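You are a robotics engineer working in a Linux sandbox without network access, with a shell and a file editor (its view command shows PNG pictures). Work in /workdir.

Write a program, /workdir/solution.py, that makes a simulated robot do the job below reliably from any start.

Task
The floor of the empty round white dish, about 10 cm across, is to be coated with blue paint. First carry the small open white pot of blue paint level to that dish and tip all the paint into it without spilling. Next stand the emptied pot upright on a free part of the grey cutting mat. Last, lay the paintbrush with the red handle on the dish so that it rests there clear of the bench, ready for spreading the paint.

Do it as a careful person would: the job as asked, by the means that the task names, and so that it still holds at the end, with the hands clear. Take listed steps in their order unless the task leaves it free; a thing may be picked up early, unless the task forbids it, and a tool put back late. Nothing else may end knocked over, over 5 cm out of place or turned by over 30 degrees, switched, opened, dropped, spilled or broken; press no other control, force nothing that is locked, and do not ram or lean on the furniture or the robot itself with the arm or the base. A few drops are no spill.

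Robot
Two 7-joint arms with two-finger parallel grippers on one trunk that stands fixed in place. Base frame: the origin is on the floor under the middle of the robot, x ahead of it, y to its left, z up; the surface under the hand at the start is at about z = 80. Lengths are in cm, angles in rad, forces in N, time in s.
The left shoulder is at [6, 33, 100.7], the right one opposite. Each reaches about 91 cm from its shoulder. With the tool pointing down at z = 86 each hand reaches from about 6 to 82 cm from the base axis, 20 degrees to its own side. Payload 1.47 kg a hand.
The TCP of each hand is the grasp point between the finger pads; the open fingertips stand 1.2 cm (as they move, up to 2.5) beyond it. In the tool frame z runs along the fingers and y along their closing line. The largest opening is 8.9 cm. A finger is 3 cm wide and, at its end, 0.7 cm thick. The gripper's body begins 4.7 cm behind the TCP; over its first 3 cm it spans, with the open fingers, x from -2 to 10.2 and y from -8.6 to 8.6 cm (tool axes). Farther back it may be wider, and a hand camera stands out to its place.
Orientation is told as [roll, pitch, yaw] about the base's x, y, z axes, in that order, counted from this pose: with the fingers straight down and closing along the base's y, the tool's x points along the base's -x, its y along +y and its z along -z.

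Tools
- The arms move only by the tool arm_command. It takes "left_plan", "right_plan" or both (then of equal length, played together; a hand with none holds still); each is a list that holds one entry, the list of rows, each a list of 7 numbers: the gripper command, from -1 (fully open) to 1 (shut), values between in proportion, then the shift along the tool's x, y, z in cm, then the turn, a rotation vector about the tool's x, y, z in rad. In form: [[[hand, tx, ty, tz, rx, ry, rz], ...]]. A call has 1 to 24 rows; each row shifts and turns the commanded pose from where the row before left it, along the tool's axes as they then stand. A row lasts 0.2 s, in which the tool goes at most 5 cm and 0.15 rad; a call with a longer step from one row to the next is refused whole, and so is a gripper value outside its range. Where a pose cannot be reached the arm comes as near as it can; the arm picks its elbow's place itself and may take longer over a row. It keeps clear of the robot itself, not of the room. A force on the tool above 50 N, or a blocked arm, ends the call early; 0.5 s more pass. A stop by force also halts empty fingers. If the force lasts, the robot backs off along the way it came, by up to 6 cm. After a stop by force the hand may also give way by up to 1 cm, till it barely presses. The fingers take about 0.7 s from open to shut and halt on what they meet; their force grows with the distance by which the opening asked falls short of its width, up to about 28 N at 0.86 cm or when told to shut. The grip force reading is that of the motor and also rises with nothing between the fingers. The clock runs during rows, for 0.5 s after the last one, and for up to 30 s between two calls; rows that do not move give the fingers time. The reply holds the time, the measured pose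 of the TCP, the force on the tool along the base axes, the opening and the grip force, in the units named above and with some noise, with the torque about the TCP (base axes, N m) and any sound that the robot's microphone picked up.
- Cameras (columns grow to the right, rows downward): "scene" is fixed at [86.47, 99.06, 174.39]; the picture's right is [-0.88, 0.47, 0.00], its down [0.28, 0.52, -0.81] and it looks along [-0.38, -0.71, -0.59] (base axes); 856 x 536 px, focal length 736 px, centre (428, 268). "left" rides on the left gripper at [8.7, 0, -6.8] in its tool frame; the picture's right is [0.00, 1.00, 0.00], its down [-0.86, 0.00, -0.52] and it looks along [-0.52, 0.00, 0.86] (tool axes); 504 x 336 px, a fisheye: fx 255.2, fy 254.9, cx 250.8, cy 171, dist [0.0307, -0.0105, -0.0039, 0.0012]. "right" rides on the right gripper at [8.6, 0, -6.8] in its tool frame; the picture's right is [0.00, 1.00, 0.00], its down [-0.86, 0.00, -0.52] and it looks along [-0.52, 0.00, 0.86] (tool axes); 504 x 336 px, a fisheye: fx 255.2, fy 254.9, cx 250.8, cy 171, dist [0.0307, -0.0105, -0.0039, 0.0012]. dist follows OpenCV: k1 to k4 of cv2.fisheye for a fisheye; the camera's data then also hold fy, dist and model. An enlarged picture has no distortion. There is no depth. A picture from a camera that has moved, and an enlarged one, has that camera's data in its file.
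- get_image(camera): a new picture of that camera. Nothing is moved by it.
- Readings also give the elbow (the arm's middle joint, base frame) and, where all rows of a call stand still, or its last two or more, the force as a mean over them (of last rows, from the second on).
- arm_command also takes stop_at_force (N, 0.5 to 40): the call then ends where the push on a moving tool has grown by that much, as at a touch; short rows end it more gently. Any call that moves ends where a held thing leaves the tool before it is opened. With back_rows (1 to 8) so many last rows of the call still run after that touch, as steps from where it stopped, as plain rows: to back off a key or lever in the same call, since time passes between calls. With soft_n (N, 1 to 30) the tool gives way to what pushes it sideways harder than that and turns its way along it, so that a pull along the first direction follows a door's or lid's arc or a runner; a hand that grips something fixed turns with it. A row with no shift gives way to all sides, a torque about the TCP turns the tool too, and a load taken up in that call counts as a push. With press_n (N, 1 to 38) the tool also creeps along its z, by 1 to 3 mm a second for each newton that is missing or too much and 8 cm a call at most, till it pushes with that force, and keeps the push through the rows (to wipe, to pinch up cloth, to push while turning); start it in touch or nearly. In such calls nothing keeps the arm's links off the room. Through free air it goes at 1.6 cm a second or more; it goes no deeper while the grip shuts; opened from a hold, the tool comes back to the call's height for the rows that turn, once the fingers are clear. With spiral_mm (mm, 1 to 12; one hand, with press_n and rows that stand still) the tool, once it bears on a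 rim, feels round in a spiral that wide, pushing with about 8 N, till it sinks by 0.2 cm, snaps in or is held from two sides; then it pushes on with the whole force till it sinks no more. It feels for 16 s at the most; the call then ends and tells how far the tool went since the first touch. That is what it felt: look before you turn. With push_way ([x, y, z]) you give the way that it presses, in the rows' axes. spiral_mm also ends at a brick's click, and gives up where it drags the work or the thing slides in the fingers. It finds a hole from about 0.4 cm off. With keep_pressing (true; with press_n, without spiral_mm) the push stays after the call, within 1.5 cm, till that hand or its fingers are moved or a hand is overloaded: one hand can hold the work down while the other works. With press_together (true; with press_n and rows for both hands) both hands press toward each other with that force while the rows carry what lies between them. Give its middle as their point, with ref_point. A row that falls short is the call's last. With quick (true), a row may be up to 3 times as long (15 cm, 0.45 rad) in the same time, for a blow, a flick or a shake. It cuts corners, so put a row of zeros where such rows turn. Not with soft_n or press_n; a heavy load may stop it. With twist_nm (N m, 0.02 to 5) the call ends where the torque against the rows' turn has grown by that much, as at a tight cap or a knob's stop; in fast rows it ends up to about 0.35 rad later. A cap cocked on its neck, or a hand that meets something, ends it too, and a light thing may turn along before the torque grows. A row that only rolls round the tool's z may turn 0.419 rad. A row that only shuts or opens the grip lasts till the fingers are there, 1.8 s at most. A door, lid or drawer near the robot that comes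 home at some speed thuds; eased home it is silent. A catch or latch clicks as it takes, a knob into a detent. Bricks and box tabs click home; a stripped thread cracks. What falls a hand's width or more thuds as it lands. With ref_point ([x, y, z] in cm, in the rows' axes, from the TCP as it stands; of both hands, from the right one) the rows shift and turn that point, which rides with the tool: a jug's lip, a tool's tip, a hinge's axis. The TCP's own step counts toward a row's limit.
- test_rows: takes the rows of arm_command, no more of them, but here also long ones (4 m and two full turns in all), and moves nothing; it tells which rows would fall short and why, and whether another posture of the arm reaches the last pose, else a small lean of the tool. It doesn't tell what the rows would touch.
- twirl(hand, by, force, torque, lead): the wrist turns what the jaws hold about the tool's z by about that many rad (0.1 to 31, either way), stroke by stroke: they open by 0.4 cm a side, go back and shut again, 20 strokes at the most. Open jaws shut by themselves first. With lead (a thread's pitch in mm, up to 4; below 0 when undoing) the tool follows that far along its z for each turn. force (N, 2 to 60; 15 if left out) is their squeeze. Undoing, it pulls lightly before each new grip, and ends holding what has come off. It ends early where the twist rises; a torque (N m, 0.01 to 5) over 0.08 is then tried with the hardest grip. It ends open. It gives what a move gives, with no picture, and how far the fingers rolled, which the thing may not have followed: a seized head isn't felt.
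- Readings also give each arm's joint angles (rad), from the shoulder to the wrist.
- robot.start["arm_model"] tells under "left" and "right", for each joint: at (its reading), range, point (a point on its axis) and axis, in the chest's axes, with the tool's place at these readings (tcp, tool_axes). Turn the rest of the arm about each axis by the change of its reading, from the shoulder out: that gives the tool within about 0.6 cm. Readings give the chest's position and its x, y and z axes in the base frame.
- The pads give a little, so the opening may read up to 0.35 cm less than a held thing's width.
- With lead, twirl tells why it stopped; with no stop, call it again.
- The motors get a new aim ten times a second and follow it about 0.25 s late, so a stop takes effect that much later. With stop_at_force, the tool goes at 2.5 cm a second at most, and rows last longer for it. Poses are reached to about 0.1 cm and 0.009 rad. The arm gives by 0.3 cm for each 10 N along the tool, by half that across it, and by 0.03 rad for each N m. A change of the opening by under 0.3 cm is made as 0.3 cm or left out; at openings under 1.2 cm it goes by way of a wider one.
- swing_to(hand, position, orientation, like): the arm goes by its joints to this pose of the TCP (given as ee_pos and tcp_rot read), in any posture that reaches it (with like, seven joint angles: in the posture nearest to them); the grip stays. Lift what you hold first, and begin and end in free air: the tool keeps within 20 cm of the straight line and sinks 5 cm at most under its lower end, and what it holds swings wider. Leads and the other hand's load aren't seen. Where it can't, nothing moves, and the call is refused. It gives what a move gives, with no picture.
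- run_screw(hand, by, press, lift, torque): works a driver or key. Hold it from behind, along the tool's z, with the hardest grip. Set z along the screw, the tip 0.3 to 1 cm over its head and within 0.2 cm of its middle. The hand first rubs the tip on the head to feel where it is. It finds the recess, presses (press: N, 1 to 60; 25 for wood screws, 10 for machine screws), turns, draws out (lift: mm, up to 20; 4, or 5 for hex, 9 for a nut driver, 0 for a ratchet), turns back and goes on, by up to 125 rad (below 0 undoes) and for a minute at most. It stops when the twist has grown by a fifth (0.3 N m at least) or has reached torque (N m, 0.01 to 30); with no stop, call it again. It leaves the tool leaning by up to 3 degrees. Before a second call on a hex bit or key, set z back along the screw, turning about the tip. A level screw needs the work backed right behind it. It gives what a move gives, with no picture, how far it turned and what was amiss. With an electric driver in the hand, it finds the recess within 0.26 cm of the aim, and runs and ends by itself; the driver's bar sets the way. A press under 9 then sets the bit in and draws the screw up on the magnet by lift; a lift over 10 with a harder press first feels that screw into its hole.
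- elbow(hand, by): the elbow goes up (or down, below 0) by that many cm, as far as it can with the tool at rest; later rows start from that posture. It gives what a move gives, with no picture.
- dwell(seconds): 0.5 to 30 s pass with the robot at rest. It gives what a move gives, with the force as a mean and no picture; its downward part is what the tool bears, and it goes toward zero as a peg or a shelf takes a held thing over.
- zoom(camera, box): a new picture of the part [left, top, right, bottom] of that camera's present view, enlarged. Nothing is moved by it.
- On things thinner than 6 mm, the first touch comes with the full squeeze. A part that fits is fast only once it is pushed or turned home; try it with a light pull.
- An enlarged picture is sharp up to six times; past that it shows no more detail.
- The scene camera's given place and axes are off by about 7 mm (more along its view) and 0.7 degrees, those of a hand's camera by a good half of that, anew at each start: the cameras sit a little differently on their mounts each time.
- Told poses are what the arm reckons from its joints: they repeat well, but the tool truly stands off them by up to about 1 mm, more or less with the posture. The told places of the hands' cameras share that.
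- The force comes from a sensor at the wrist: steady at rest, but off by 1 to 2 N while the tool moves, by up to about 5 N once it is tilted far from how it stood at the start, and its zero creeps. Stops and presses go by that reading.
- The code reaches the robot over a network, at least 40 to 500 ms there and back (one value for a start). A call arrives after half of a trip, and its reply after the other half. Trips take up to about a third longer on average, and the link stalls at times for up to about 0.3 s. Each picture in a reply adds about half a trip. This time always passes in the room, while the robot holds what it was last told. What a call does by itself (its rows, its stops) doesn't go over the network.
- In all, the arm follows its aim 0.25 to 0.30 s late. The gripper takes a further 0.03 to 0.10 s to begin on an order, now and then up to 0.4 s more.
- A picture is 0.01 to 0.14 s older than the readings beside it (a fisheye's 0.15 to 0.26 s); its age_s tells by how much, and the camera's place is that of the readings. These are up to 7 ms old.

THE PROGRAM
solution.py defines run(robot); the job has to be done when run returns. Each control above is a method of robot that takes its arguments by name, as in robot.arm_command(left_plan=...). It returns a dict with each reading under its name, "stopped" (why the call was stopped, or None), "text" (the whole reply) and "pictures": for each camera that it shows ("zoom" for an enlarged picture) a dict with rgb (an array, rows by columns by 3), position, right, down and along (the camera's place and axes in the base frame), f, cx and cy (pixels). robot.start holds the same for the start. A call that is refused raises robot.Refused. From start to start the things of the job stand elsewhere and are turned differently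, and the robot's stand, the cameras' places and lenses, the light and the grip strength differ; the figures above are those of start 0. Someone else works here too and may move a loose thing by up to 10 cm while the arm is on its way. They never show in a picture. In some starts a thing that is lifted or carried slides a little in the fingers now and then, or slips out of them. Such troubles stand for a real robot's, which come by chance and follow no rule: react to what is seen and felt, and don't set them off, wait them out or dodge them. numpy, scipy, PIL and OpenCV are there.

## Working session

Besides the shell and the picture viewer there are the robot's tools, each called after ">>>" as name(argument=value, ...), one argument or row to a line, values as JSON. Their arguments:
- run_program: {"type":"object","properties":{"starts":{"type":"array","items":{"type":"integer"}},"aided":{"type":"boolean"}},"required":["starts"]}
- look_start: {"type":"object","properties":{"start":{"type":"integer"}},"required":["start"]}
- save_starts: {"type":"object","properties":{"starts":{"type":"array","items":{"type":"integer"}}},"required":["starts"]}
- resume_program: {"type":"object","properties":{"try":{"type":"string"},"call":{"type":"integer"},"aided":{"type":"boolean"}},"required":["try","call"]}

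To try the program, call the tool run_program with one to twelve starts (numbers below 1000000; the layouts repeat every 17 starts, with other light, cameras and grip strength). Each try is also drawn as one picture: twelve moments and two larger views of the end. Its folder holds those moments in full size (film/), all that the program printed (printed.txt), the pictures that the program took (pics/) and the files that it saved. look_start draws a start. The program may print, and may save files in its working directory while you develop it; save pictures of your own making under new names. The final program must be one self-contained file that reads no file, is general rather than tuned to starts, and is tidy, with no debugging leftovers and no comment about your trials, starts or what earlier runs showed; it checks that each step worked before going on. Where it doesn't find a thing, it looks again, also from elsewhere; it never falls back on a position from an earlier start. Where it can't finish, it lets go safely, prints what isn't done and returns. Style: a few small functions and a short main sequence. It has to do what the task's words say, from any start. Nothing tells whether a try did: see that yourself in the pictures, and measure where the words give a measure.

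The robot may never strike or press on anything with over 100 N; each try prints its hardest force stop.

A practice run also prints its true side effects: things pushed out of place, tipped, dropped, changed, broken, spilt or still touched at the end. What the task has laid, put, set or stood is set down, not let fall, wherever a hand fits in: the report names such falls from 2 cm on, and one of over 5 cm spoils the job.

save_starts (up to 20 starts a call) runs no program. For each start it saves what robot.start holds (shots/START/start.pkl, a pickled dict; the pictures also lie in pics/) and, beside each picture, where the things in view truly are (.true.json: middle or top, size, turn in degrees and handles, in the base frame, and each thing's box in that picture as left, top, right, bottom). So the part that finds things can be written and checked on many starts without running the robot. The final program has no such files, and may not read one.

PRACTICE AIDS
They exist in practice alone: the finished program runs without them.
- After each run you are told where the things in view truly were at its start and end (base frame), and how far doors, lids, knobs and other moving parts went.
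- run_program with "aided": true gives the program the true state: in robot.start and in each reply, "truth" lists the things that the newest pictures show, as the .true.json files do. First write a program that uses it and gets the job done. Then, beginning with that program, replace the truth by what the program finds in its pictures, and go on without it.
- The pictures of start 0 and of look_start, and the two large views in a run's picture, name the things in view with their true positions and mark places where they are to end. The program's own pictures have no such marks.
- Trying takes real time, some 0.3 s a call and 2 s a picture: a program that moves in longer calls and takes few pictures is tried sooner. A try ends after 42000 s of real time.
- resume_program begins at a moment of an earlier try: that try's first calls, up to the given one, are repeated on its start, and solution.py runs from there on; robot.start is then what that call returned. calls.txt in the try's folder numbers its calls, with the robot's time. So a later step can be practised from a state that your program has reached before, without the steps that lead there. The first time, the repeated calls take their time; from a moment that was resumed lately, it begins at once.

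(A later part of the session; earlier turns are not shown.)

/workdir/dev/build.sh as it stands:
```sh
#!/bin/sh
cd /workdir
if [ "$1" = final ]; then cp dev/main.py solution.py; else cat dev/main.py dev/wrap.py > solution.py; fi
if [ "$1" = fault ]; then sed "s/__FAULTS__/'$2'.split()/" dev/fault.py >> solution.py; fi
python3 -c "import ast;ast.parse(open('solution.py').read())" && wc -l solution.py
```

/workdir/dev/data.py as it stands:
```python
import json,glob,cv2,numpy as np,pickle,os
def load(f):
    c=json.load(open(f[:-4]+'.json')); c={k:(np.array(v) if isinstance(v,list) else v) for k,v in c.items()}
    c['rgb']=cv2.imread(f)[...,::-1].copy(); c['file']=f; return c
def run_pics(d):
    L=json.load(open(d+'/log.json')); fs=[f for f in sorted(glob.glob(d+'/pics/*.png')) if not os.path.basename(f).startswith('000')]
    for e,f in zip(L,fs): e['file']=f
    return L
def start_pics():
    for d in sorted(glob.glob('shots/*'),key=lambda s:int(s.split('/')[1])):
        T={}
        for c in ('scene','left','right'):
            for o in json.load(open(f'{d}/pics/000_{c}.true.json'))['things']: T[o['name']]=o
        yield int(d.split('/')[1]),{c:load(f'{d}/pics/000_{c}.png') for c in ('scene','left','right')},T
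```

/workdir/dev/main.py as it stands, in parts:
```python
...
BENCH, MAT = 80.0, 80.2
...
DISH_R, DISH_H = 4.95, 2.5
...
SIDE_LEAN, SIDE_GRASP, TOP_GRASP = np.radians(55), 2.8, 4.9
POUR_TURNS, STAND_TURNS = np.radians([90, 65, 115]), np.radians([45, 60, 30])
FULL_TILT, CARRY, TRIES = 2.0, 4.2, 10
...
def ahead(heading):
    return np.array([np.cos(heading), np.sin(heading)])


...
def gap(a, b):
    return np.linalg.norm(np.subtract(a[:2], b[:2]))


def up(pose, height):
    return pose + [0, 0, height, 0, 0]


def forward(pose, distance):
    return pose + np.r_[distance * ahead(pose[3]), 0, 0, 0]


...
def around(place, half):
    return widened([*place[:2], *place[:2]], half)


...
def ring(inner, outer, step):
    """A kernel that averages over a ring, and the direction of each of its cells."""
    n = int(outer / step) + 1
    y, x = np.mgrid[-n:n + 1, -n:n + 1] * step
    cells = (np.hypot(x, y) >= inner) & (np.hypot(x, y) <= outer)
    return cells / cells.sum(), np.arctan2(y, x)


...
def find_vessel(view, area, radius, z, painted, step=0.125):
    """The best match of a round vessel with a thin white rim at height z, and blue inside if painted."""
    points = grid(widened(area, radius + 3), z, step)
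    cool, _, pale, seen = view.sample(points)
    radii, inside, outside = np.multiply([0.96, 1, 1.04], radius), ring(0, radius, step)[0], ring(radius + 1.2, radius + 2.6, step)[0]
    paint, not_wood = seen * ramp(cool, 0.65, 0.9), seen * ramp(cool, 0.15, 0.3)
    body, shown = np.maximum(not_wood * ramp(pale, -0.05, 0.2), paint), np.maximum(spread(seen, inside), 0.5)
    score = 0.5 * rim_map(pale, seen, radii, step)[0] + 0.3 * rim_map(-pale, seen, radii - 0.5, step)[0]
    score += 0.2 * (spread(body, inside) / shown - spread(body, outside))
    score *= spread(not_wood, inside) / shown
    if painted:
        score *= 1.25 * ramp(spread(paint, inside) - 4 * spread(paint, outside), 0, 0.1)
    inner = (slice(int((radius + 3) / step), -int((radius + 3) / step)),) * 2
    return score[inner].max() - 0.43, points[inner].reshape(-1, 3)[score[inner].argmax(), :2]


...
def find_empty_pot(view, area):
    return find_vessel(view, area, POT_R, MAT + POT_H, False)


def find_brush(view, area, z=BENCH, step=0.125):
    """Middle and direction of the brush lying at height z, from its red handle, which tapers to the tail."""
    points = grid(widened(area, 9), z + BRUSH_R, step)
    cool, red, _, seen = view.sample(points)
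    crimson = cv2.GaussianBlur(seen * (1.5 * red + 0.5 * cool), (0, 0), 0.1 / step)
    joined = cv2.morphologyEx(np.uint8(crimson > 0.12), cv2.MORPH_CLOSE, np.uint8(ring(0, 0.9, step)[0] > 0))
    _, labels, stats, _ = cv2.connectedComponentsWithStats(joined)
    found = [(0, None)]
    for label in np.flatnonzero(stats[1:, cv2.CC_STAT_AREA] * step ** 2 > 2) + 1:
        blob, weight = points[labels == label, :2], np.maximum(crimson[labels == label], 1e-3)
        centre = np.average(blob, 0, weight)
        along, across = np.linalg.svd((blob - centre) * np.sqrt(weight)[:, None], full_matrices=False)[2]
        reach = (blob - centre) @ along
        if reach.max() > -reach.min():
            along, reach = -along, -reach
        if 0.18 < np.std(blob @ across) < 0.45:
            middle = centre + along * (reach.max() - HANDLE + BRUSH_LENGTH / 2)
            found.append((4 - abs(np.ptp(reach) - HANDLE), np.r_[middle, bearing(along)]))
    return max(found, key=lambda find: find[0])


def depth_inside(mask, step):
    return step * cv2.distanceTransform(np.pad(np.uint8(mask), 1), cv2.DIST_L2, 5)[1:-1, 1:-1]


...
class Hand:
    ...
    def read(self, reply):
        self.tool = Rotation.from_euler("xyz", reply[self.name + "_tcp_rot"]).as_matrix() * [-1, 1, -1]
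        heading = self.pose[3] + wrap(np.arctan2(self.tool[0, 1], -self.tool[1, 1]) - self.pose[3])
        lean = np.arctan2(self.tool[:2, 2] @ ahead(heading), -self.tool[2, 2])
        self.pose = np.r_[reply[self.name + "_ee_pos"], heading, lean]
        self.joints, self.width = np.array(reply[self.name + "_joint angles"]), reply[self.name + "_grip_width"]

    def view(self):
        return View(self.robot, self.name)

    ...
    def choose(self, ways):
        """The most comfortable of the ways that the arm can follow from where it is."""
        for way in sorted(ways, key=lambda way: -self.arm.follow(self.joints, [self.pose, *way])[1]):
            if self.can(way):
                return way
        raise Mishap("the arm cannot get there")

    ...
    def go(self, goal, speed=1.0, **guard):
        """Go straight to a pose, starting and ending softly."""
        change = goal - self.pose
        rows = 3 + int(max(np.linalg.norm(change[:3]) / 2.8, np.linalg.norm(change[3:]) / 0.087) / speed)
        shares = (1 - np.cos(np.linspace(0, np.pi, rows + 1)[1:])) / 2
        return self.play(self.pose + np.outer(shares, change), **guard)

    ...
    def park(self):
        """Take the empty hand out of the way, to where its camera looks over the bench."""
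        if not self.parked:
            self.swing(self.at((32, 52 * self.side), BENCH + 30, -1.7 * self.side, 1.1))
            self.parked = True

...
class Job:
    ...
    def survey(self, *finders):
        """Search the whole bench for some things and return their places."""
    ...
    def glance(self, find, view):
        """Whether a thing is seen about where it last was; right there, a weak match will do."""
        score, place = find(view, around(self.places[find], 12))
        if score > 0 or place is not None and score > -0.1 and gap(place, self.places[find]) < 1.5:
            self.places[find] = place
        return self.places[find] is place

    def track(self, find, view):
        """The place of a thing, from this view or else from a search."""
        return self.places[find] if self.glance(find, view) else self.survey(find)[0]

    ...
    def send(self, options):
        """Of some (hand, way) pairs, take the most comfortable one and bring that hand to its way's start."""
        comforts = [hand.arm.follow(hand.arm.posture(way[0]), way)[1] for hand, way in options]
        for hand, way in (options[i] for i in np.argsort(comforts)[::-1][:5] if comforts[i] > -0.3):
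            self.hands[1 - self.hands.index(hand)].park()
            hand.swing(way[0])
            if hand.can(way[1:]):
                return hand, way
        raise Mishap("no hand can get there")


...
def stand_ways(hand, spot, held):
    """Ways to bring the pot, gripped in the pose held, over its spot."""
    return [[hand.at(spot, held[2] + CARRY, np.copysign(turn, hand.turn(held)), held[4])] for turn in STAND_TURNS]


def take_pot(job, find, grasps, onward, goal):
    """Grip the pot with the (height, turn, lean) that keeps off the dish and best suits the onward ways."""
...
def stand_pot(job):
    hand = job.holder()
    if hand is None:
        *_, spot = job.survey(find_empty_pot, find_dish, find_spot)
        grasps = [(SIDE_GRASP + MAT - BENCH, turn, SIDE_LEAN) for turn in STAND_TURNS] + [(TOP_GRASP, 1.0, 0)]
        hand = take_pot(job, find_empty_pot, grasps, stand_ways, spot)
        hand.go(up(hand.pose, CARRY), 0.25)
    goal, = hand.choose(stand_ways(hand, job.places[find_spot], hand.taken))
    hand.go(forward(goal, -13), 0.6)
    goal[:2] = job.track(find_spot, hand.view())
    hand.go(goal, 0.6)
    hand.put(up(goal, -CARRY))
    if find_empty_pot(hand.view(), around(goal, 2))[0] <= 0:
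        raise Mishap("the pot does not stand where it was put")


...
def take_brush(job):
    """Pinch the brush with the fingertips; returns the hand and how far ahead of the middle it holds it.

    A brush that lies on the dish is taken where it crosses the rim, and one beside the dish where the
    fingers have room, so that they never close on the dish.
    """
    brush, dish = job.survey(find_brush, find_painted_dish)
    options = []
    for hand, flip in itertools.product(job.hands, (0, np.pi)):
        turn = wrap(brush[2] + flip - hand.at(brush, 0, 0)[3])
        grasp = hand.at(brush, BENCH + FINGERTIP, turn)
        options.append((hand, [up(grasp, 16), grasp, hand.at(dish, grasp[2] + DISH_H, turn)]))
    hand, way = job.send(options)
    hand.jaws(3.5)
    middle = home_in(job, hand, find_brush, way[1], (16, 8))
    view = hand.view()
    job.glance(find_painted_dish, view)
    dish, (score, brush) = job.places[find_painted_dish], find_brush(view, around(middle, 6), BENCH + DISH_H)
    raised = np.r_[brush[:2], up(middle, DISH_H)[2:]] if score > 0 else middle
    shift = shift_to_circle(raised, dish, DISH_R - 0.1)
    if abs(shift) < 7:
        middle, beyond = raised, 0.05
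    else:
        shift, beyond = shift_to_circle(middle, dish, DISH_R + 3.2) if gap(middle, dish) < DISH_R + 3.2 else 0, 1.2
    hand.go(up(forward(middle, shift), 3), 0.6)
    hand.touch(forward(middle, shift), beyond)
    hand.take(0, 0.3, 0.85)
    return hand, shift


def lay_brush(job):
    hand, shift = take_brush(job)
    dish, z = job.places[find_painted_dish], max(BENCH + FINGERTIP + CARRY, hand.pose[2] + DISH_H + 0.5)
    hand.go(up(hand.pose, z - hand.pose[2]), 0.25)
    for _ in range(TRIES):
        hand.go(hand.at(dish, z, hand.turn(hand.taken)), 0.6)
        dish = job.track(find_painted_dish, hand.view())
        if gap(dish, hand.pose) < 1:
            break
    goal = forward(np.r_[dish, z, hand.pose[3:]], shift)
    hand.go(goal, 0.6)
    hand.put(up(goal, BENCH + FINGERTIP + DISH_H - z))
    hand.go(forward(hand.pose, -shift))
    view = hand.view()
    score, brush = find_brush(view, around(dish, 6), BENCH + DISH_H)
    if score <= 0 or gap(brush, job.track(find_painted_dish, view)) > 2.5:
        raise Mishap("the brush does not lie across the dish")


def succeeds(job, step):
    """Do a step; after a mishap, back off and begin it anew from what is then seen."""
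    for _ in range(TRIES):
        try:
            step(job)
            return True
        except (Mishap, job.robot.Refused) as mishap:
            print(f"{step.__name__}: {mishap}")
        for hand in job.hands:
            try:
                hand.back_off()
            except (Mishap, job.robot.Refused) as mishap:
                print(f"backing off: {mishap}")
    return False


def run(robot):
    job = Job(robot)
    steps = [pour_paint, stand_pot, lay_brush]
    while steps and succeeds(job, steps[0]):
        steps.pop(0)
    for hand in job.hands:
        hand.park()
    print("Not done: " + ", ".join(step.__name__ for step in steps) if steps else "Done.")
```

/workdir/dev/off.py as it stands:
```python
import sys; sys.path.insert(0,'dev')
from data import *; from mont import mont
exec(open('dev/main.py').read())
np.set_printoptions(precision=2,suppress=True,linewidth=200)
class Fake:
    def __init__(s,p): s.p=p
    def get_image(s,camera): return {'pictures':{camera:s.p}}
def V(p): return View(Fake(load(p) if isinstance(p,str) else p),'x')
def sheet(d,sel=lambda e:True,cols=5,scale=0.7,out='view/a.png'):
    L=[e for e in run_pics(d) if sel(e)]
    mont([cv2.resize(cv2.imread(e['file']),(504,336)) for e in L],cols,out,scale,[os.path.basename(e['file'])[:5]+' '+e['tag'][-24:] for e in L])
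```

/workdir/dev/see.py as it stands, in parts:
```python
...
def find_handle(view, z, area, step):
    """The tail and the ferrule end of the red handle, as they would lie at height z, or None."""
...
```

View /workdir/view/a.png

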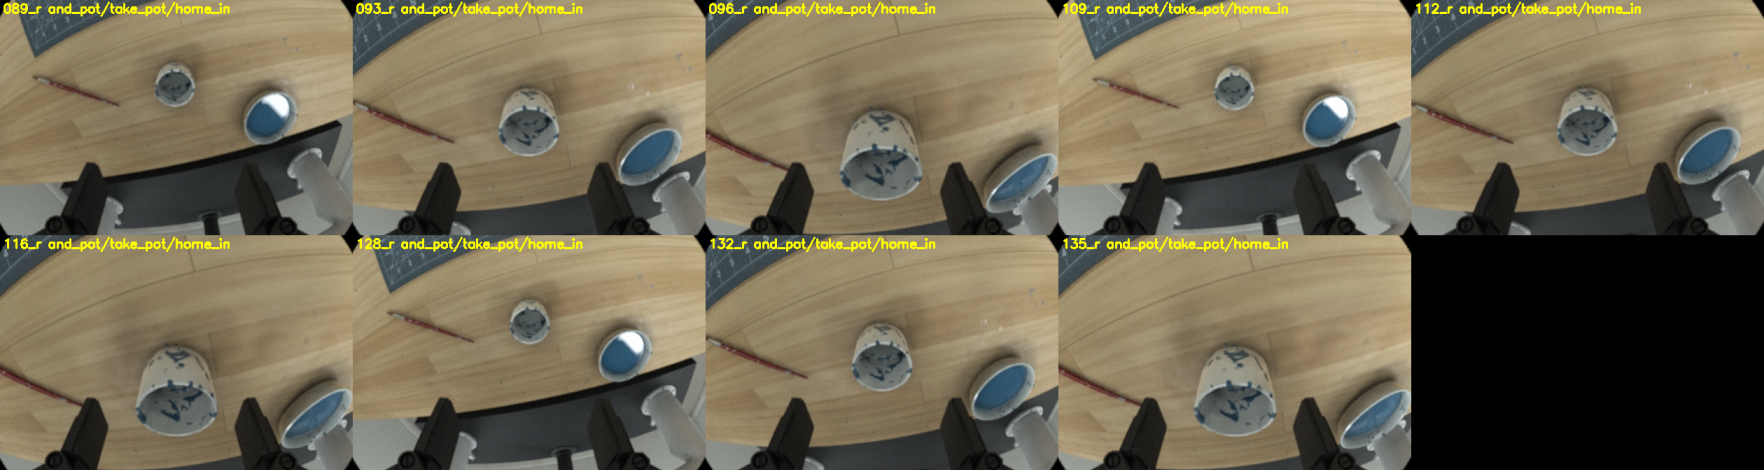

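```bash
cd /workdir; cat > /tmp/a.py <<'E'
exec(open('dev/off.py').read())
for d in ['012_start24','012_start6','012_start20','012_start4','011_start2','011_start3','011_start4','011_start6','011_start7']:
  L=run_pics('runs/'+d); n=0
  for e in L:
    if 'stand_pot/take_pot' in e['tag'] and n<9:
        n+=1
        p=np.array(e['all']['blue paint pot']['centre']); v=V(e['file'])
        s,pl=find_empty_pot(v,around(p,12)); s2,pl2=find_empty_pot(v,around(p,1.5))
        print(d,os.path.basename(e['file']),np.round(e['hands'][e['cam']][0],1),round(e['hands'][e['cam']][1][1],2),round(s,2),pl-p[:2],round(s2,2),pl2-p[:2])
E
python3 /tmp/a.py
```

```text
012_start24 089_right.png [41.5 -1.4 98.9] -0.0 0.1 [-0.12  0.5 ] 0.1 [-0.12  0.5 ]
012_start24 093_right.png [41.9 -1.4 89.8] -0.0 0.02 [-0.38  0.5 ] 0.02 [-0.38  0.5 ]
012_start24 096_right.png [41.6 -1.4 84.9] -0.0 -0.09 [ -5.62 -10.87] -0.14 [0.25 0.25]
012_start24 109_right.png [41.9 -1.4 98.9] 0.0 0.1 [-0.12  0.5 ] 0.1 [-0.12  0.5 ]
012_start24 112_right.png [41.9 -1.5 89.9] 0.0 0.01 [-0.38  0.5 ] 0.01 [-0.38  0.5 ]
012_start24 116_right.png [41.6 -1.4 84.9] 0.0 -0.1 [ -5.62 -10.87] -0.13 [0.5  0.25]
012_start24 128_right.png [41.8 -1.3 98.8] -0.0 0.09 [-0.12  0.5 ] 0.09 [-0.12  0.5 ]
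012_start24 132_right.png [41.9 -1.4 89.8] 0.0 0.02 [-0.38  0.5 ] 0.02 [-0.38  0.5 ]
012_start24 135_right.png [41.6 -1.4 84.8] -0.0 -0.1 [ -5.62 -11.  ] -0.14 [0.25 0.25]
012_start6 064_right.png [56.7 -5.  98.9] -0.0 0.21 [0.  0.5] 0.21 [0.  0.5]
012_start6 068_right.png [56.5 -4.6 90. ] 0.0 0.12 [0.   0.63] 0.12 [0.   0.63]
012_start6 071_right.png [56.5 -4.7 84.9] 0.0 -0.01 [-10.25   8.38] -0.04 [0.   0.88]
012_start6 084_right.png [56.6 -4.6 98.9] 0.0 0.2 [0.  0.5] 0.2 [0.  0.5]
012_start6 088_right.png [56.6 -4.7 89.9] 0.0 0.13 [0.   0.63] 0.13 [0.   0.63]
012_start6 092_right.png [56.5 -4.7 84.9] -0.0 -0.03 [-10.62   7.63] -0.04 [0.   0.75]
012_start6 105_right.png [56.4 -4.5 98.9] -0.0 0.2 [0.  0.5] 0.2 [0.  0.5]
012_start6 108_right.png [56.5 -4.6 89.9] 0.0 0.12 [0.   0.63] 0.12 [0.   0.63]
012_start6 112_right.png [56.5 -4.7 84.8] -0.0 -0.03 [-10.62   7.63] -0.05 [0.   0.75]
012_start20 063_right.png [50.6  9.  97. ] 0.96 0.25 [-0.12  0.62] 0.25 [-0.12  0.62]
012_start20 067_right.png [50.   9.7 87.9] 0.96 0.13 [-0.12  0.75] 0.13 [-0.12  0.75]
012_start20 070_right.png [49.9  9.8 83. ] 0.96 -0.06 [-0.12  0.62] -0.06 [-0.12  0.62]
012_start20 087_left.png [50.   9.6 98.9] 0.0 0.18 [-0.25  0.5 ] 0.18 [-0.25  0.5 ]
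012_start20 091_left.png [49.9  9.5 89.9] -0.0 0.1 [0.  0.5] 0.1 [0.  0.5]
012_start20 094_left.png [50.1  9.6 84.9] 0.0 0.06 [0.   0.25] 0.06 [0.   0.25]
012_start20 109_right.png [52.9 14.6 97. ] 0.96 0.26 [-0.25  0.62] 0.26 [-0.25  0.62]
012_start20 113_right.png [53.  14.9 88. ] 0.96 0.11 [-0.25  0.75] 0.11 [-0.25  0.75]
012_start20 117_right.png [53.1 14.9 83.1] 0.96 -0.03 [-0.25  0.75] -0.03 [-0.25  0.75]
012_start4 167_left.png [41.5 -6.2 99. ] 0.0 0.14 [0.5 0. ] 0.14 [0.5 0. ]
012_start4 170_left.png [42.1 -6.6 89.9] -0.0 0.18 [0.5 0. ] 0.18 [0.5 0. ]
012_start4 174_left.png [42.1 -6.4 84.9] 0.0 0.14 [0.75 0.12] 0.14 [0.75 0.12]
012_start4 206_right.png [42.3 -6.6 98.9] 0.0 0.14 [ 0.25 -0.38] 0.14 [ 0.25 -0.38]
012_start4 209_right.png [41.9 -6.9 89.8] 0.0 0.16 [ 0.   -0.25] 0.16 [ 0.   -0.25]
012_start4 221_right.png [46.6 -9.8 98.9] 0.0 0.15 [ 0.25 -0.38] 0.15 [ 0.25 -0.38]
012_start4 224_right.png [ 46.7 -10.   89.9] 0.0 0.12 [ 0.38 -0.38] 0.12 [ 0.38 -0.38]
012_start4 228_right.png [ 46.9 -10.   84.9] -0.0 -0.04 [ 0.62 -0.5 ] -0.04 [ 0.62 -0.5 ]
011_start2 074_right.png [ 45.  -21.9  98.9] 0.0 0.11 [ 0. -0.] 0.11 [0. 0.]
011_start2 078_right.png [ 44.9 -21.8  89.8] -0.01 0.09 [ 0.   -0.13] 0.09 [ 0.   -0.12]
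011_start2 081_right.png [ 45.  -21.8  84.9] 0.0 0.05 [ 0.   -0.13] 0.05 [ 0.   -0.12]
011_start3 084_right.png [52.   8.2 97. ] 0.96 0.28 [-0.75 -0.25] 0.28 [-0.75 -0.25]
011_start3 088_right.png [50.9  7.9 88. ] 0.96 0.22 [-0.75 -0.25] 0.22 [-0.75 -0.25]
011_start3 092_right.png [51.   7.9 83. ] 0.96 0.27 [-0.75 -0.25] 0.27 [-0.75 -0.25]
011_start4 157_right.png [36.5 -1.  98.9] -0.0 0.16 [ 0.25 -0.25] 0.16 [ 0.25 -0.25]
011_start4 160_right.png [36.6 -1.5 89.9] 0.0 0.11 [ 0.5  -0.25] 0.11 [ 0.5  -0.25]
011_start4 164_right.png [36.7 -1.5 84.9] 0.0 0.07 [ 0.62 -0.25] 0.07 [ 0.62 -0.25]
011_start6 125_right.png [53.3 -1.8 98.8] 0.0 0.22 [-0.25  0.5 ] 0.22 [-0.25  0.5 ]
011_start6 129_right.png [53.2 -1.6 89.9] -0.01 0.13 [-0.25  0.62] 0.13 [-0.25  0.62]
011_start6 132_right.png [53.1 -1.4 84.9] 0.0 0.03 [-8.38  6.5 ] 0.03 [-0.25  0.88]
011_start6 145_right.png [53.1 -1.4 98.9] -0.01 0.22 [-0.25  0.5 ] 0.22 [-0.25  0.5 ]
011_start6 148_right.png [53.1 -1.4 89.9] 0.0 0.14 [-0.25  0.62] 0.14 [-0.25  0.62]
011_start6 151_right.png [53.2 -1.4 84.9] 0.0 0.02 [-8.38  6.5 ] 0.02 [-0.25  0.88]
011_start6 163_right.png [52.9 -1.5 98.8] 0.0 0.22 [-0.25  0.5 ] 0.22 [-0.25  0.5 ]
011_start6 167_right.png [53.1 -1.5 89.9] 0.0 0.12 [-0.25  0.62] 0.12 [-0.25  0.62]
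011_start6 170_right.png [53.1 -1.4 84.9] -0.01 0.01 [-8.38  6.5 ] 0.01 [-0.25  0.88]
011_start7 092_right.png [ 50.7 -30.   98.9] 0.0 0.2 [0.25 0.12] 0.2 [0.25 0.12]
011_start7 096_right.png [ 50.8 -29.6  89.8] 0.0 0.09 [ 0.25 -0.  ] 0.09 [ 0.25 -0.  ]
011_start7 099_right.png [ 50.7 -29.8  84.9] -0.01 0.06 [ 0.25 -0.  ] 0.06 [ 0.25 -0.  ]
```

```bash
cd /workdir; cat > /tmp/a.py <<'E'
exec(open('dev/off.py').read())
for d,lo,hi in (('012_start20',85,185),('012_start4',195,290)):
  L=run_pics('runs/'+d)
  for e in L:
    if lo<e['clock']<hi:
      p=e['all'].get('blue paint pot')
      print(os.path.basename(e['file']),e['clock'],e['tag'],e['cam'],p['centre'],'blue paint pot' in e['truth'],np.round(e['hands'][e['cam']][0],1) if e['cam']!='scene' else '',np.round(e['hands'][e['cam']][1],2) if e['cam']!='scene' else '')
E
python3 /tmp/a.py; sed -n 60,100p runs/012_start20/calls.txt | cut -c1-150
```

```text
063_right.png 92.7 stand_pot/take_pot/home_in right [50.1, 9.1, 82.0] True [50.6  9.  97. ] [-0.    0.96 -1.34]
067_right.png 96.9 stand_pot/take_pot/home_in right [50.1, 9.1, 82.0] True [50.   9.7 87.9] [-0.    0.96 -1.34]
070_right.png 101.7 stand_pot/take_pot/home_in right [50.1, 9.1, 82.0] True [49.9  9.8 83. ] [ 0.    0.96 -1.34]
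075_right.png 108.0 survey/survey right [50.1, 9.1, 82.0] True [51.   5.  97.4] [ 0.    0.96 -1.34]
076_left.png 108.0 survey/survey left [50.1, 9.1, 82.0] True [ 32.  52. 110.] [-0.01  1.1   2.07]
087_left.png 124.3 stand_pot/take_pot/home_in left [50.1, 9.1, 82.0] True [50.   9.6 98.9] [-0.    0.   -2.63]
091_left.png 128.6 stand_pot/take_pot/home_in left [50.1, 9.1, 82.0] True [49.9  9.5 89.9] [ 0.01 -0.   -2.62]
094_left.png 133.3 stand_pot/take_pot/home_in left [53.2, 14.2, 82.0] True [50.1  9.6 84.9] [ 0.    0.   -2.63]
099_right.png 139.4 survey/survey right [53.2, 14.2, 82.0] True [ 32.1 -52.  110. ] [-0.01  1.1  -2.08]
100_left.png 139.4 survey/survey left [53.2, 14.2, 82.0] True [ 50.1   9.6 100. ] [-0.    0.   -2.63]
109_right.png 154.7 stand_pot/take_pot/home_in right [53.2, 14.2, 82.0] True [52.9 14.6 97. ] [ 0.    0.96 -1.3 ]
113_right.png 158.8 stand_pot/take_pot/home_in right [53.2, 14.2, 82.0] True [53.  14.9 88. ] [-0.01  0.96 -1.31]
117_right.png 163.5 stand_pot/take_pot/home_in right [53.2, 14.2, 82.0] True [53.1 14.9 83.1] [ 0.    0.96 -1.3 ]
126_right.png 179.0 stand_pot right [64.1, -24.8, 86.2] True [ 64.3 -24.2  87.2] [ 0.    0.96 -1.76]
167_left.png 202.1 stand_pot/take_pot/home_in left [41.6, -6.5, 82.0] True [41.5 -6.2 99. ] [-0.    0.   -2.97]
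170_left.png 205.8 stand_pot/take_pot/home_in left [41.6, -6.5, 82.0] True [42.1 -6.6 89.9] [ 0.01 -0.   -2.97]
174_left.png 209.9 stand_pot/take_pot/home_in left [41.6, -6.5, 82.0] True [42.1 -6.4 84.9] [ 0.    0.   -2.97]
182_left.png 221.5 stand_pot left [48.0, 12.0, 86.2] True [48.8 12.2 89.2] [-0.   -0.01 -2.94]
183_right.png 221.5 survey/survey right [48.0, 12.0, 86.2] True [ 32.1 -52.  110. ] [-0.    1.09 -2.08]
184_left.png 221.5 survey/survey left [48.0, 12.0, 86.2] True [48.8 12.2 89.2] [-0.   -0.01 -2.94]
196_right.png 245.7 survey/survey right [41.7, -6.5, 82.0] True [ 32.1 -52.  110. ] [-0.    1.09 -2.08]
197_left.png 245.7 survey/survey left [41.7, -6.5, 82.0] True [ 42.4  -6.4 100. ] [ 0.01 -0.   -2.97]
206_right.png 261.9 stand_pot/take_pot/home_in right [41.7, -6.5, 82.0] True [42.3 -6.6 98.9] [0.   0.   2.77]
209_right.png 265.6 stand_pot/take_pot/home_in right [46.5, -9.6, 82.0] True [41.9 -6.9 89.8] [0.   0.   2.77]
214_right.png 270.1 survey/survey right [46.5, -9.6, 82.0] True [ 42.   -6.9 100. ] [0.   0.   2.77]
215_left.png 270.1 survey/survey left [46.5, -9.6, 82.0] True [ 32.  52. 110.] [0.   1.1  2.08]
221_right.png 277.1 stand_pot/take_pot/home_in right [46.5, -9.6, 82.0] True [46.6 -9.8 98.9] [-0.01  0.    2.66]
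224_right.png 280.7 stand_pot/take_pot/home_in right [46.5, -9.6, 82.0] True [ 46.7 -10.   89.9] [0.   0.   2.66]
228_right.png 284.9 stand_pot/take_pot/home_in right [46.5, -9.6, 82.0] True [ 46.9 -10.   84.9] [ 0.   -0.    2.66]
60 108.5 s get_image
61 112.2 s arm_command
62 114.2 s swing_to
63 115.6 s arm_command
64 120.1 s swing_to
65 121.5 s arm_command
66 121.8 s test_rows
67 123.0 s arm_command
68 124.3 s arm_command
69 124.6 s get_image
70 126.2 s arm_command
71 128.6 s arm_command
72 128.9 s get_image
73 130.5 s arm_command
74 133.3 s arm_command
75 133.6 s get_image
76 135.0 s arm_command
77 137.6 s arm_command
78 139.4 s arm_command
79 139.6 s get_image
80 140.0 s get_image
81 146.9 s swing_to
82 148.3 s arm_command
83 150.4 s swing_to
84 151.8 s arm_command
85 152.1 s test_rows
86 153.3 s arm_command
87 154.7 s arm_command
88 154.9 s get_image
89 156.5 s arm_command
90 158.8 s arm_command
91 159.1 s get_image
92 160.7 s arm_command
93 163.5 s arm_command
94 163.7 s get_image
95 165.4 s arm_command
96 167.2 s arm_command
97 169.1 s arm_command
98 171.7 s arm_command
99 172.0 s test_rows
100 177.6 s arm_command
```

```bash
cd /workdir; cat > /tmp/a.py <<'E'
exec(open('dev/off.py').read())
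L=run_pics('runs/012_start20')
for e in L:
    if 240<e['clock']<300:
      p=e['all'].get('red paintbrush'); v=V(e['file']); c=np.array(p['centre'])
      print(os.path.basename(e['file']),e['clock'],e['tag'],e['cam'],p['centre'],e['all']['white dish']['centre'],np.round(e['hands'][e['cam']][0],1) if e['cam']!='scene' else '',np.round(e['hands'][e['cam']][1],2) if e['cam']!='scene' else '')
      for z in (80,81.25,82.5): print('    ',z,find_brush(v,around(c,12),z))
print(p)
sheet('runs/012_start20',lambda e:240<e['clock']<300,cols=4,scale=0.9)
E
python3 /tmp/a.py
```

```text
164_right.png 248.4 survey/survey right [38.2, 18.3, 82.6] [36.6, 13.3, 81.2] [ 31.9 -52.1 110. ] [-0.    1.1  -2.08]
     80 (0, None)
     81.25 (0, None)
     82.5 (0, None)
165_left.png 248.4 survey/survey left [38.2, 18.3, 82.6] [36.6, 13.3, 81.2] [36.7 14.7 99.9] [-0.   -0.   -1.53]
     80 (np.float64(1.6764914535498914), array([37.64, 18.23,  1.77]))
     81.25 (np.float64(2.3384101263722563), array([37.61, 18.32,  1.77]))
     82.5 (np.float64(3.073854580176013), array([37.6 , 18.35,  1.77]))
174_right.png 265.1 lay_brush/take_brush/home_in right [38.2, 18.3, 82.6] [36.6, 13.3, 81.2] [37.6 18.3 98.4] [ 0.   -0.   -1.38]
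     80 (np.float64(1.2352042254640363), array([38.42, 18.04,  1.77]))
     81.25 (np.float64(1.9951707439836763), array([38.33, 18.29,  1.77]))
     82.5 (np.float64(2.7796894401195935), array([38.25, 18.53,  1.77]))
177_right.png 269.0 lay_brush/take_brush/home_in right [38.2, 18.3, 82.6] [36.6, 13.3, 81.2] [38.3 18.1 90.5] [-0.    0.   -1.38]
     80 (0, None)
     81.25 (np.float64(0.696929194693185), array([38.25, 18.33,  1.76]))
     82.5 (np.float64(2.0423943036631425), array([38.19, 18.64,  1.76]))
182_right.png 276.0 survey/survey right [38.2, 18.3, 82.6] [36.6, 13.3, 81.2] [38.4 18.  99.9] [-0.    0.   -1.38]
     80 (np.float64(1.4046166141125784), array([38.37, 18.03,  1.76]))
     81.25 (np.float64(2.2178564924724196), array([38.33, 18.22,  1.76]))
     82.5 (np.float64(2.878439016513827), array([38.28, 18.43,  1.76]))
183_left.png 276.0 survey/survey left [38.2, 18.3, 82.6] [36.6, 13.3, 81.2] [ 32.  52. 110.] [0.   1.1  2.07]
     80 (np.float64(0.5479275744543184), array([39.06, 17.72,  1.78]))
     81.25 (np.float64(1.0372487978165186), array([38.84, 18.72,  1.78]))
     82.5 (np.float64(1.6489038705904466), array([38.63, 19.63,  1.78]))
189_right.png 283.1 lay_brush/take_brush/home_in right [38.2, 18.3, 82.6] [36.6, 13.3, 81.2] [38.4 18.  98.5] [-0.01 -0.   -1.38]
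     80 (np.float64(1.159070198599185), array([38.35, 18.02,  1.76]))
     81.25 (np.float64(1.9721018081241457), array([38.31, 18.21,  1.76]))
     82.5 (np.float64(2.75551940829558), array([38.27, 18.45,  1.76]))
193_right.png 287.1 lay_brush/take_brush/home_in right [38.2, 18.3, 82.6] [36.6, 13.3, 81.2] [38.3 18.  90.5] [ 0.   -0.   -1.38]
     80 (0, None)
     81.25 (np.float64(0.597692109531204), array([38.29, 18.31,  1.76]))
     82.5 (np.float64(1.9712923800692632), array([38.23, 18.57,  1.76]))
197_right.png 293.4 survey/survey right [38.2, 18.3, 82.6] [36.6, 13.3, 81.2] [ 38.3  18.  100. ] [-0.    0.   -1.38]
     80 (np.float64(1.5276940582106207), array([38.38, 18.01,  1.76]))
     81.25 (np.float64(2.2408569693949634), array([38.34, 18.19,  1.76]))
     82.5 (np.float64(3.0244518577896127), array([38.3 , 18.41,  1.76]))
198_left.png 293.4 survey/survey left [38.2, 18.3, 82.6] [36.6, 13.3, 81.2] [ 32.  52. 110.] [0.   1.1  2.07]
     80 (np.float64(0.9406655838669682), array([39.06, 17.71,  1.78]))
     81.25 (np.float64(1.4039820587783751), array([38.85, 18.63,  1.78]))
     82.5 (np.float64(1.9448728621374443), array([38.63, 19.61,  1.78]))
{'name': 'red paintbrush', 'centre': [38.2, 18.3, 82.6], 'size': [17.4, 0.7, 0.7], 'yaw': 101.0, 'tilt': 21, 'foot_top_z': [79.6, 85.6]}
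```

View /workdir/view/a.png

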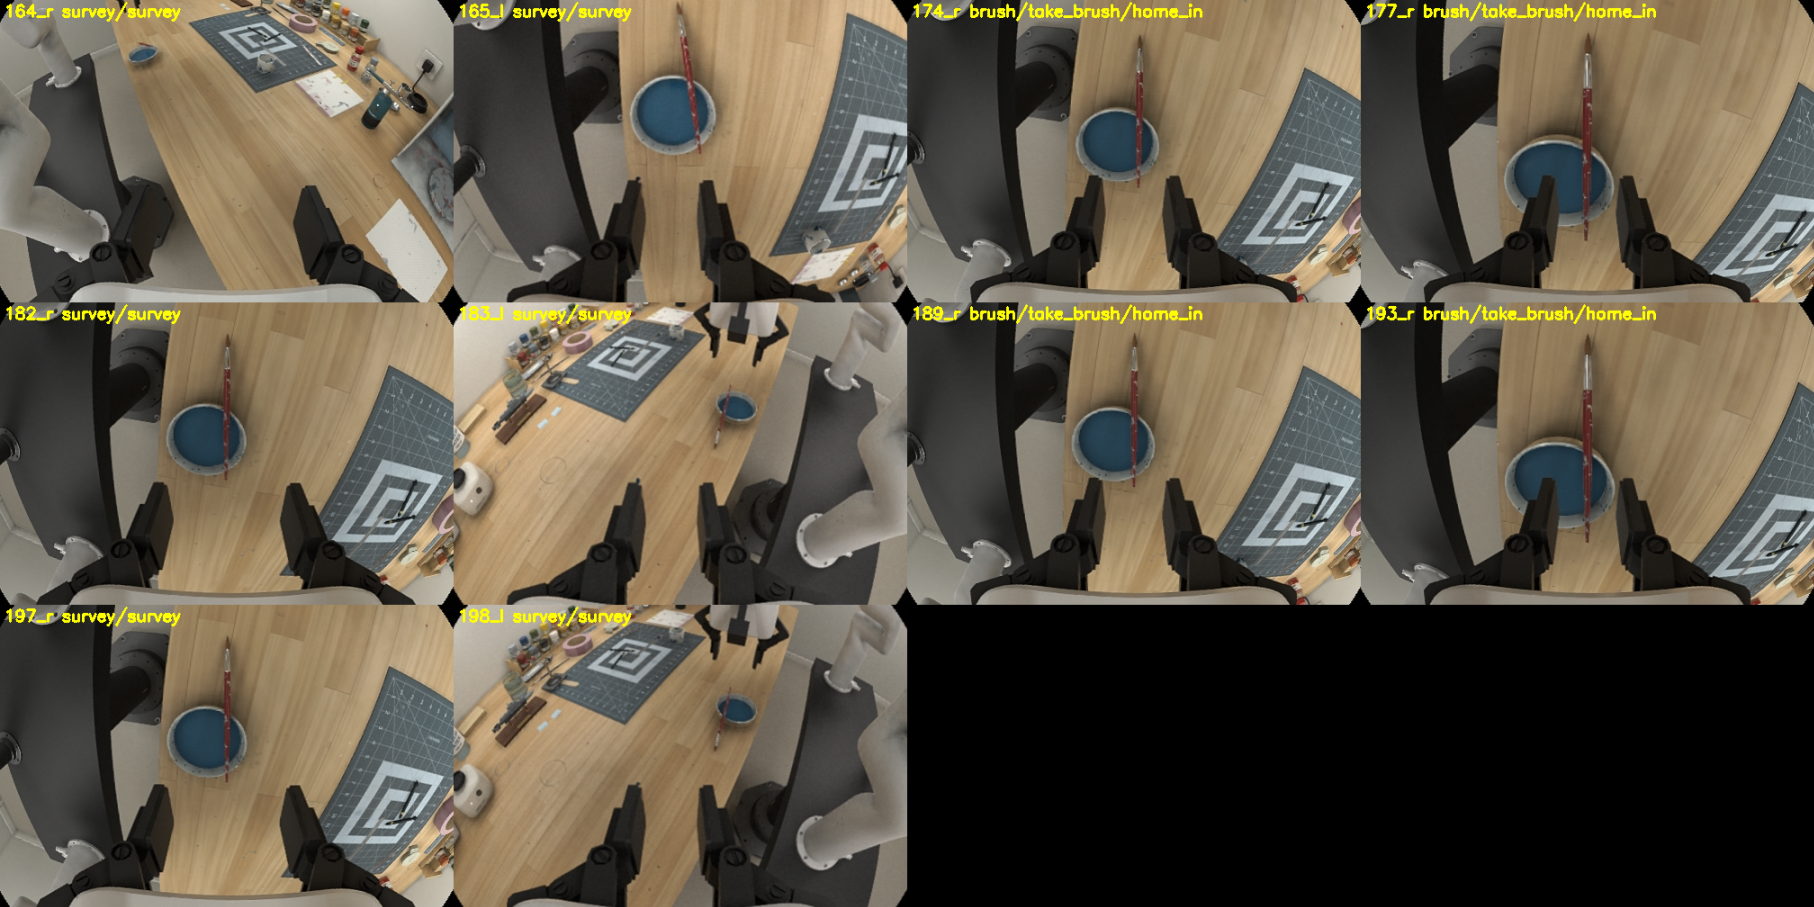

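```bash
cd /workdir; cp dev/main.py dev/main_v1.py; cat > /tmp/a.py <<'E'
exec(open('dev/off.py').read())
import glob
# how the close window scores when the pot is there, and when it stands 3..6 cm off
res={}
for d in sorted(glob.glob('runs/01[0-2]_*')):
  L=run_pics(d); seen=0
  for e in L:
    if 'take_pot/home_in' in e['tag'] and 'blue paint pot' in e['truth'] and e['hands'][e['cam']][0][2]<86:
        seen+=1
        if seen>5: break
        f=find_empty_pot if 'stand_pot' in e['tag'] else find_full_pot
        p=np.array(e['all']['blue paint pot']['centre'])[:2]; v=V(e['file'])
        s,pl=f(v,around(p,1.5))
        row=[s]+[max(f(v,around(pl+r*ahead(a),1.5))[0] for a in np.arange(8)*np.pi/4) for r in (3,4,6)]
        res.setdefault((f.__name__,round(e['hands'][e['cam']][1][1])),[]).append(row)
for k,r in res.items():
    r=np.array(r); print(k,len(r),'true min/med',r[:,0].min().round(2),np.median(r[:,0]).round(2),'off max',r[:,1:].max(0),'min lead',(r[:,:1]-r[:,1:]).min(0))
E
python3 /tmp/a.py
```

```text
('find_full_pot', 1) 33 true min/med 0.34 0.54 off max [-0.13 -0.16 -0.43] min lead [0.5  0.58 0.77]
('find_empty_pot', 1) 4 true min/med -0.06 0.12 off max [-0.26 -0.22 -0.27] min lead [0.21 0.22 0.27]
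('find_empty_pot', 0) 16 true min/med -0.14 0.02 off max [-0.16 -0.19 -0.1 ] min lead [0.03 0.14 0.14]
```

```bash
cd /workdir; cat > /tmp/p.py <<'E'
s=open('dev/main.py').read()
def rep(a,b):
    global s
    assert s.count(a)==1,(s.count(a),a)
    s=s.replace(a,b)
rep('''        score, place = find(view, around(self.places[find], 12))
        if score > 0 or place is not None and score > -0.1 and gap(place, self.places[find]) < 1.5:
            self.places[find] = place
        return self.places[find] is place
''','''        (score, place), (nearby_score, nearby) = (find(view, around(self.places[find], half)) for half in (1.5, 12))
        if place is not None and score + 0.2 > max(nearby_score, 0):
            self.places[find] = place
        elif nearby_score > 0:
            self.places[find] = nearby
        else:
            return False
        return True
''')
rep('''    radii, inside, outside = np.multiply([0.96, 1, 1.04], radius), ring(0, radius, step)[0], ring(radius + 1.2, radius + 2.6, step)[0]
''','''    radii = np.multiply([0.96, 1, 1.04], radius)
    inside, outside = ring(0, radius, step)[0], ring(radius + 1.2, radius + 2.6, step)[0]
''')
rep('''def find_brush(view, area, z=BENCH, step=0.125):
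''','''def find_handle(view, area, z, step=0.125):
''')
rep('''def depth_inside(mask, step):
''','''def find_brush(view, area):
    """The brush on the bench or, failing that, propped on the dish."""
    sight = find_handle(view, area, BENCH)
    return sight if sight[0] > 0 else find_handle(view, area, BENCH + DISH_H)


def depth_inside(mask, step):
''')
rep("find_brush(view, around(middle, 6), BENCH + DISH_H)","find_handle(view, around(middle, 6), BENCH + DISH_H)")
rep("find_brush(view, around(dish, 6), BENCH + DISH_H)","find_handle(view, around(dish, 6), BENCH + DISH_H)")
rep("[::-1][:5] if","[::-1][:8] if")
rep('''        *_, spot = job.survey(find_empty_pot, find_dish, find_spot)
        grasps = [(SIDE_GRASP + MAT - BENCH, turn, SIDE_LEAN) for turn in STAND_TURNS] + [(TOP_GRASP, 1.0, 0)]
        hand = take_pot(job, find_empty_pot, grasps, stand_ways, spot)
        hand.go(up(hand.pose, CARRY), 0.25)
    goal, = hand.choose(stand_ways(hand, job.places[find_spot], hand.taken))
    hand.go(forward(goal, -13), 0.6)
    goal[:2] = job.track(find_spot, hand.view())
    hand.go(goal, 0.6)
''','''        pot, dish, spot = job.survey(find_empty_pot, find_dish, find_spot)
        height, lean = (SIDE_GRASP + MAT - BENCH, SIDE_LEAN) if gap(pot, dish) > 15 else (TOP_GRASP, 0)
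        hand = take_pot(job, find_empty_pot, [(height, turn, lean) for turn in STAND_TURNS], stand_ways, spot)
        hand.go(up(hand.pose, CARRY), 0.25)
    goal, = hand.choose(stand_ways(hand, job.places[find_spot], hand.taken))
    hand.go(forward(goal, -7 - 6 * goal[4]), 0.6)
    goal, = hand.choose(stand_ways(hand, job.track(find_spot, hand.view()), hand.taken))
    hand.go(goal, 0.6)
''')
rep('''def succeeds(job, step):
''','''def clear_hands(job):
    for hand in job.hands:
        hand.park()


def succeeds(job, step):
''')
rep('''    steps = [pour_paint, stand_pot, lay_brush]
    while steps and succeeds(job, steps[0]):
        steps.pop(0)
    for hand in job.hands:
        hand.park()
''','''    steps = [pour_paint, stand_pot, lay_brush]
    while steps and succeeds(job, steps[0]):
        steps.pop(0)
    succeeds(job, clear_hands)
''')
open('dev/main.py','w').write(s)
E
python3 /tmp/p.py; awk 'length>120' dev/main.py; dev/build.sh final
```

```text
661 solution.py
```

>>> run_program(
  starts=[101,102,103,104,105,106],
)

```text
start 101: the program ran to its end; ended at 150 s after 77 calls; force stops 0; side effects: none; picture: runs/013_start101/film.png
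truly, at the start (base frame, cm): blue paint pot middle [38.3, -17.7, 82.0], turned -167.0 degrees; white dish middle [40.5, 0.1, 81.2], turned 131.0 degrees; cutting mat top [69.0, -5.0, 80.2], turned -90.0 degrees; red paintbrush middle [44.0, 16.9, 80.3], turned -36.0 degrees
truly, at the end (base frame, cm): blue paint pot middle [61.3, -20.3, 82.2], turned -136.0 degrees; white dish middle [40.5, 0.1, 81.2], turned 131.0 degrees; cutting mat top [69.0, -5.0, 80.2], turned -90.0 degrees; red paintbrush middle [40.4, -0.2, 82.7], turned -55.0 degrees
truly, parts that move: tweezers leg turns from 4 (shut) to 0 (open) degrees: 4.2 at the start, 4.2 to 4.2 on the way, 4.2 at the end; holder arm turns from -100 (shut) to 100 (open) degrees: 0 at the start, 0 to 0 on the way, 0 at the end
Done.

start 102: the program ran to its end; ended at 133 s after 74 calls; force stops 0; side effects: none; picture: runs/013_start102/film.png
truly, at the start (base frame, cm): blue paint pot middle [37.5, -29.5, 82.0], turned -106.0 degrees; white dish middle [25.4, 5.4, 81.2], turned 12.0 degrees; cutting mat top [64.0, -5.0, 80.2], turned -90.0 degrees; red paintbrush middle [30.2, 30.6, 80.3], turned 122.0 degrees; steel rule middle [63.5, -15.0, 80.2], turned -90.0 degrees; lilac tape piece middle [61.2, -33.1, 80.7], its own corners [[59.0, -31.4, 81.3], [59.1, -35.0, 81.2], [63.6, -34.8, 80.6], [63.4, -31.2, 80.6]], 100% lying open
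truly, at the end (base frame, cm): blue paint pot middle [55.6, -19.7, 82.2], turned -57.0 degrees; white dish middle [25.4, 5.4, 81.2], turned 12.0 degrees; cutting mat top [64.0, -5.0, 80.2], turned -90.0 degrees; red paintbrush middle [25.2, 5.3, 82.7], turned 116.0 degrees; airbrush trigger middle [71.0, -50.8, 94.3], slid to -0.0 (shut 0.0, open 0.4); lilac tape piece middle [61.1, -42.8, 80.7], its own corners [[58.9, -41.1, 81.3], [59.0, -44.7, 81.3], [63.5, -44.5, 80.6], [63.3, -40.9, 80.6]], 100% lying open; airbrush power button middle [68.6, -51.4, 86.6], slid to -0.0 (shut 0.0, open 0.2); lilac tape piece middle [61.3, -38.0, 80.7], its own corners [[59.3, -36.1, 81.2], [59.0, -39.7, 81.3], [63.5, -40.0, 80.6], [63.7, -36.4, 80.6]], 100% lying open; mixer power button middle [67.3, 53.2, 84.2], slid to -0.0 (shut 0.0, open 0.2)
truly, parts that move: mixer power button slides from 0 (shut) to 2 (open) mm: -0 at the start, -0 to -0 on the way, -0 at the end; airbrush trigger slides from 0 (shut) to 4 (open) mm: -0 at the start, -0 to -0 on the way, -0 at the end; tweezers leg turns from 4 (shut) to 0 (open) degrees: 4.2 at the start, 4.2 to 4.2 on the way, 4.2 at the end; airbrush power button slides from 0 (shut) to 2 (open) mm: -0 at the start, -0 to -0 on the way, -0 at the end
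Done.

start 103: the program ran to its end; ended at 133 s after 78 calls; force stops 0; side effects: none; picture: runs/013_start103/film.png
truly, at the start (base frame, cm): blue paint pot middle [37.4, -23.5, 82.0], turned -49.0 degrees; white dish middle [50.1, -3.2, 81.2], turned 179.0 degrees; cutting mat top [74.0, 0.0, 80.2], turned -90.0 degrees; red paintbrush middle [47.9, 44.7, 80.3], turned 171.0 degrees
truly, at the end (base frame, cm): blue paint pot middle [66.5, -16.0, 82.2], turned -6.0 degrees; white dish middle [50.1, -3.2, 81.2], turned 179.0 degrees; cutting mat top [74.0, 0.0, 80.2], turned -90.0 degrees; red paintbrush middle [50.5, -3.5, 82.8], turned 117.0 degrees
truly, parts that move: tweezers leg turns from 4 (shut) to 0 (open) degrees: 4.2 at the start, 4.2 to 4.2 on the way, 4.2 at the end; mixer power button slides from 0 (shut) to 2 (open) mm: -0 at the start, -0 to -0 on the way, -0 at the end
Done.

start 104: the program ran to its end; ended at 140 s after 75 calls; force stops 0; side effects: none; picture: runs/013_start104/film.png
truly, at the start (base frame, cm): blue paint pot middle [47.0, -24.9, 82.0], turned 105.0 degrees; white dish middle [30.9, -11.9, 81.2], turned -138.0 degrees; cutting mat top [69.0, 0.0, 80.2], turned -90.0 degrees; red paintbrush middle [41.3, 16.2, 80.3], turned 77.0 degrees
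truly, at the end (base frame, cm): blue paint pot middle [61.8, -17.3, 82.2], turned 64.0 degrees; white dish middle [30.9, -11.9, 81.2], turned -138.0 degrees; cutting mat top [69.0, 0.0, 80.2], turned -90.0 degrees; red paintbrush middle [30.4, -12.2, 82.8], turned 40.0 degrees
truly, parts that move: airbrush trigger slides from 0 (shut) to 4 (open) mm: -0 at the start, -0 to -0 on the way, -0 at the end; tweezers leg turns from 4 (shut) to 0 (open) degrees: 4.2 at the start, 4.2 to 4.2 on the way, 4.2 at the end
Done.

start 105: the program ran to its end; ended at 138 s after 77 calls; force stops 0; side effects: none; picture: runs/013_start105/film.png
truly, at the start (base frame, cm): blue paint pot middle [34.7, -3.3, 82.0], turned 68.0 degrees; white dish middle [36.6, 13.3, 81.2], turned 26.0 degrees; cutting mat top [74.0, 5.0, 80.2], turned -90.0 degrees; red paintbrush middle [42.5, 29.2, 80.3], turned 116.0 degrees
truly, at the end (base frame, cm): blue paint pot middle [66.6, -11.2, 82.2], turned 129.0 degrees; white dish middle [36.6, 13.3, 81.2], turned 26.0 degrees; cutting mat top [74.0, 5.0, 80.2], turned -90.0 degrees; red paintbrush middle [36.8, 12.9, 82.8], turned 89.0 degrees
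truly, parts that move: tweezers leg turns from 4 (shut) to 0 (open) degrees: 4.2 at the start, 4.2 to 4.2 on the way, 4.2 at the end
Done.

start 106: the program ran to its end; ended at 152 s after 79 calls; force stops 0; side effects: none; picture: runs/013_start106/film.png
truly, at the start (base frame, cm): blue paint pot middle [41.5, -10.1, 82.0], turned 36.0 degrees; white dish middle [31.4, 8.4, 81.2], turned -143.0 degrees; cutting mat top [69.0, 0.0, 80.2], turned -90.0 degrees; red paintbrush middle [51.3, 31.4, 80.3], turned 25.0 degrees
truly, at the end (base frame, cm): blue paint pot middle [60.8, -15.7, 82.2], turned 89.0 degrees; white dish middle [31.4, 8.4, 81.2], turned -143.0 degrees; cutting mat top [69.0, 0.0, 80.2], turned -90.0 degrees; red paintbrush middle [31.5, 8.6, 82.7], turned -17.0 degrees
truly, parts that move: tweezers leg turns from 4 (shut) to 0 (open) degrees: 4.2 at the start, 4.2 to 4.2 on the way, 4.2 at the end; mixer power button slides from 0 (shut) to 2 (open) mm: -0 at the start, -0 to -0 on the way, -0 at the end; holder arm turns from -100 (shut) to 100 (open) degrees: 0 at the start, 0 to 0 on the way, 0 at the end; holder clip turns from 0 (shut) to 26 (open) degrees: -0 at the start, -0 to -0 on the way, -0 at the end
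Done.
```

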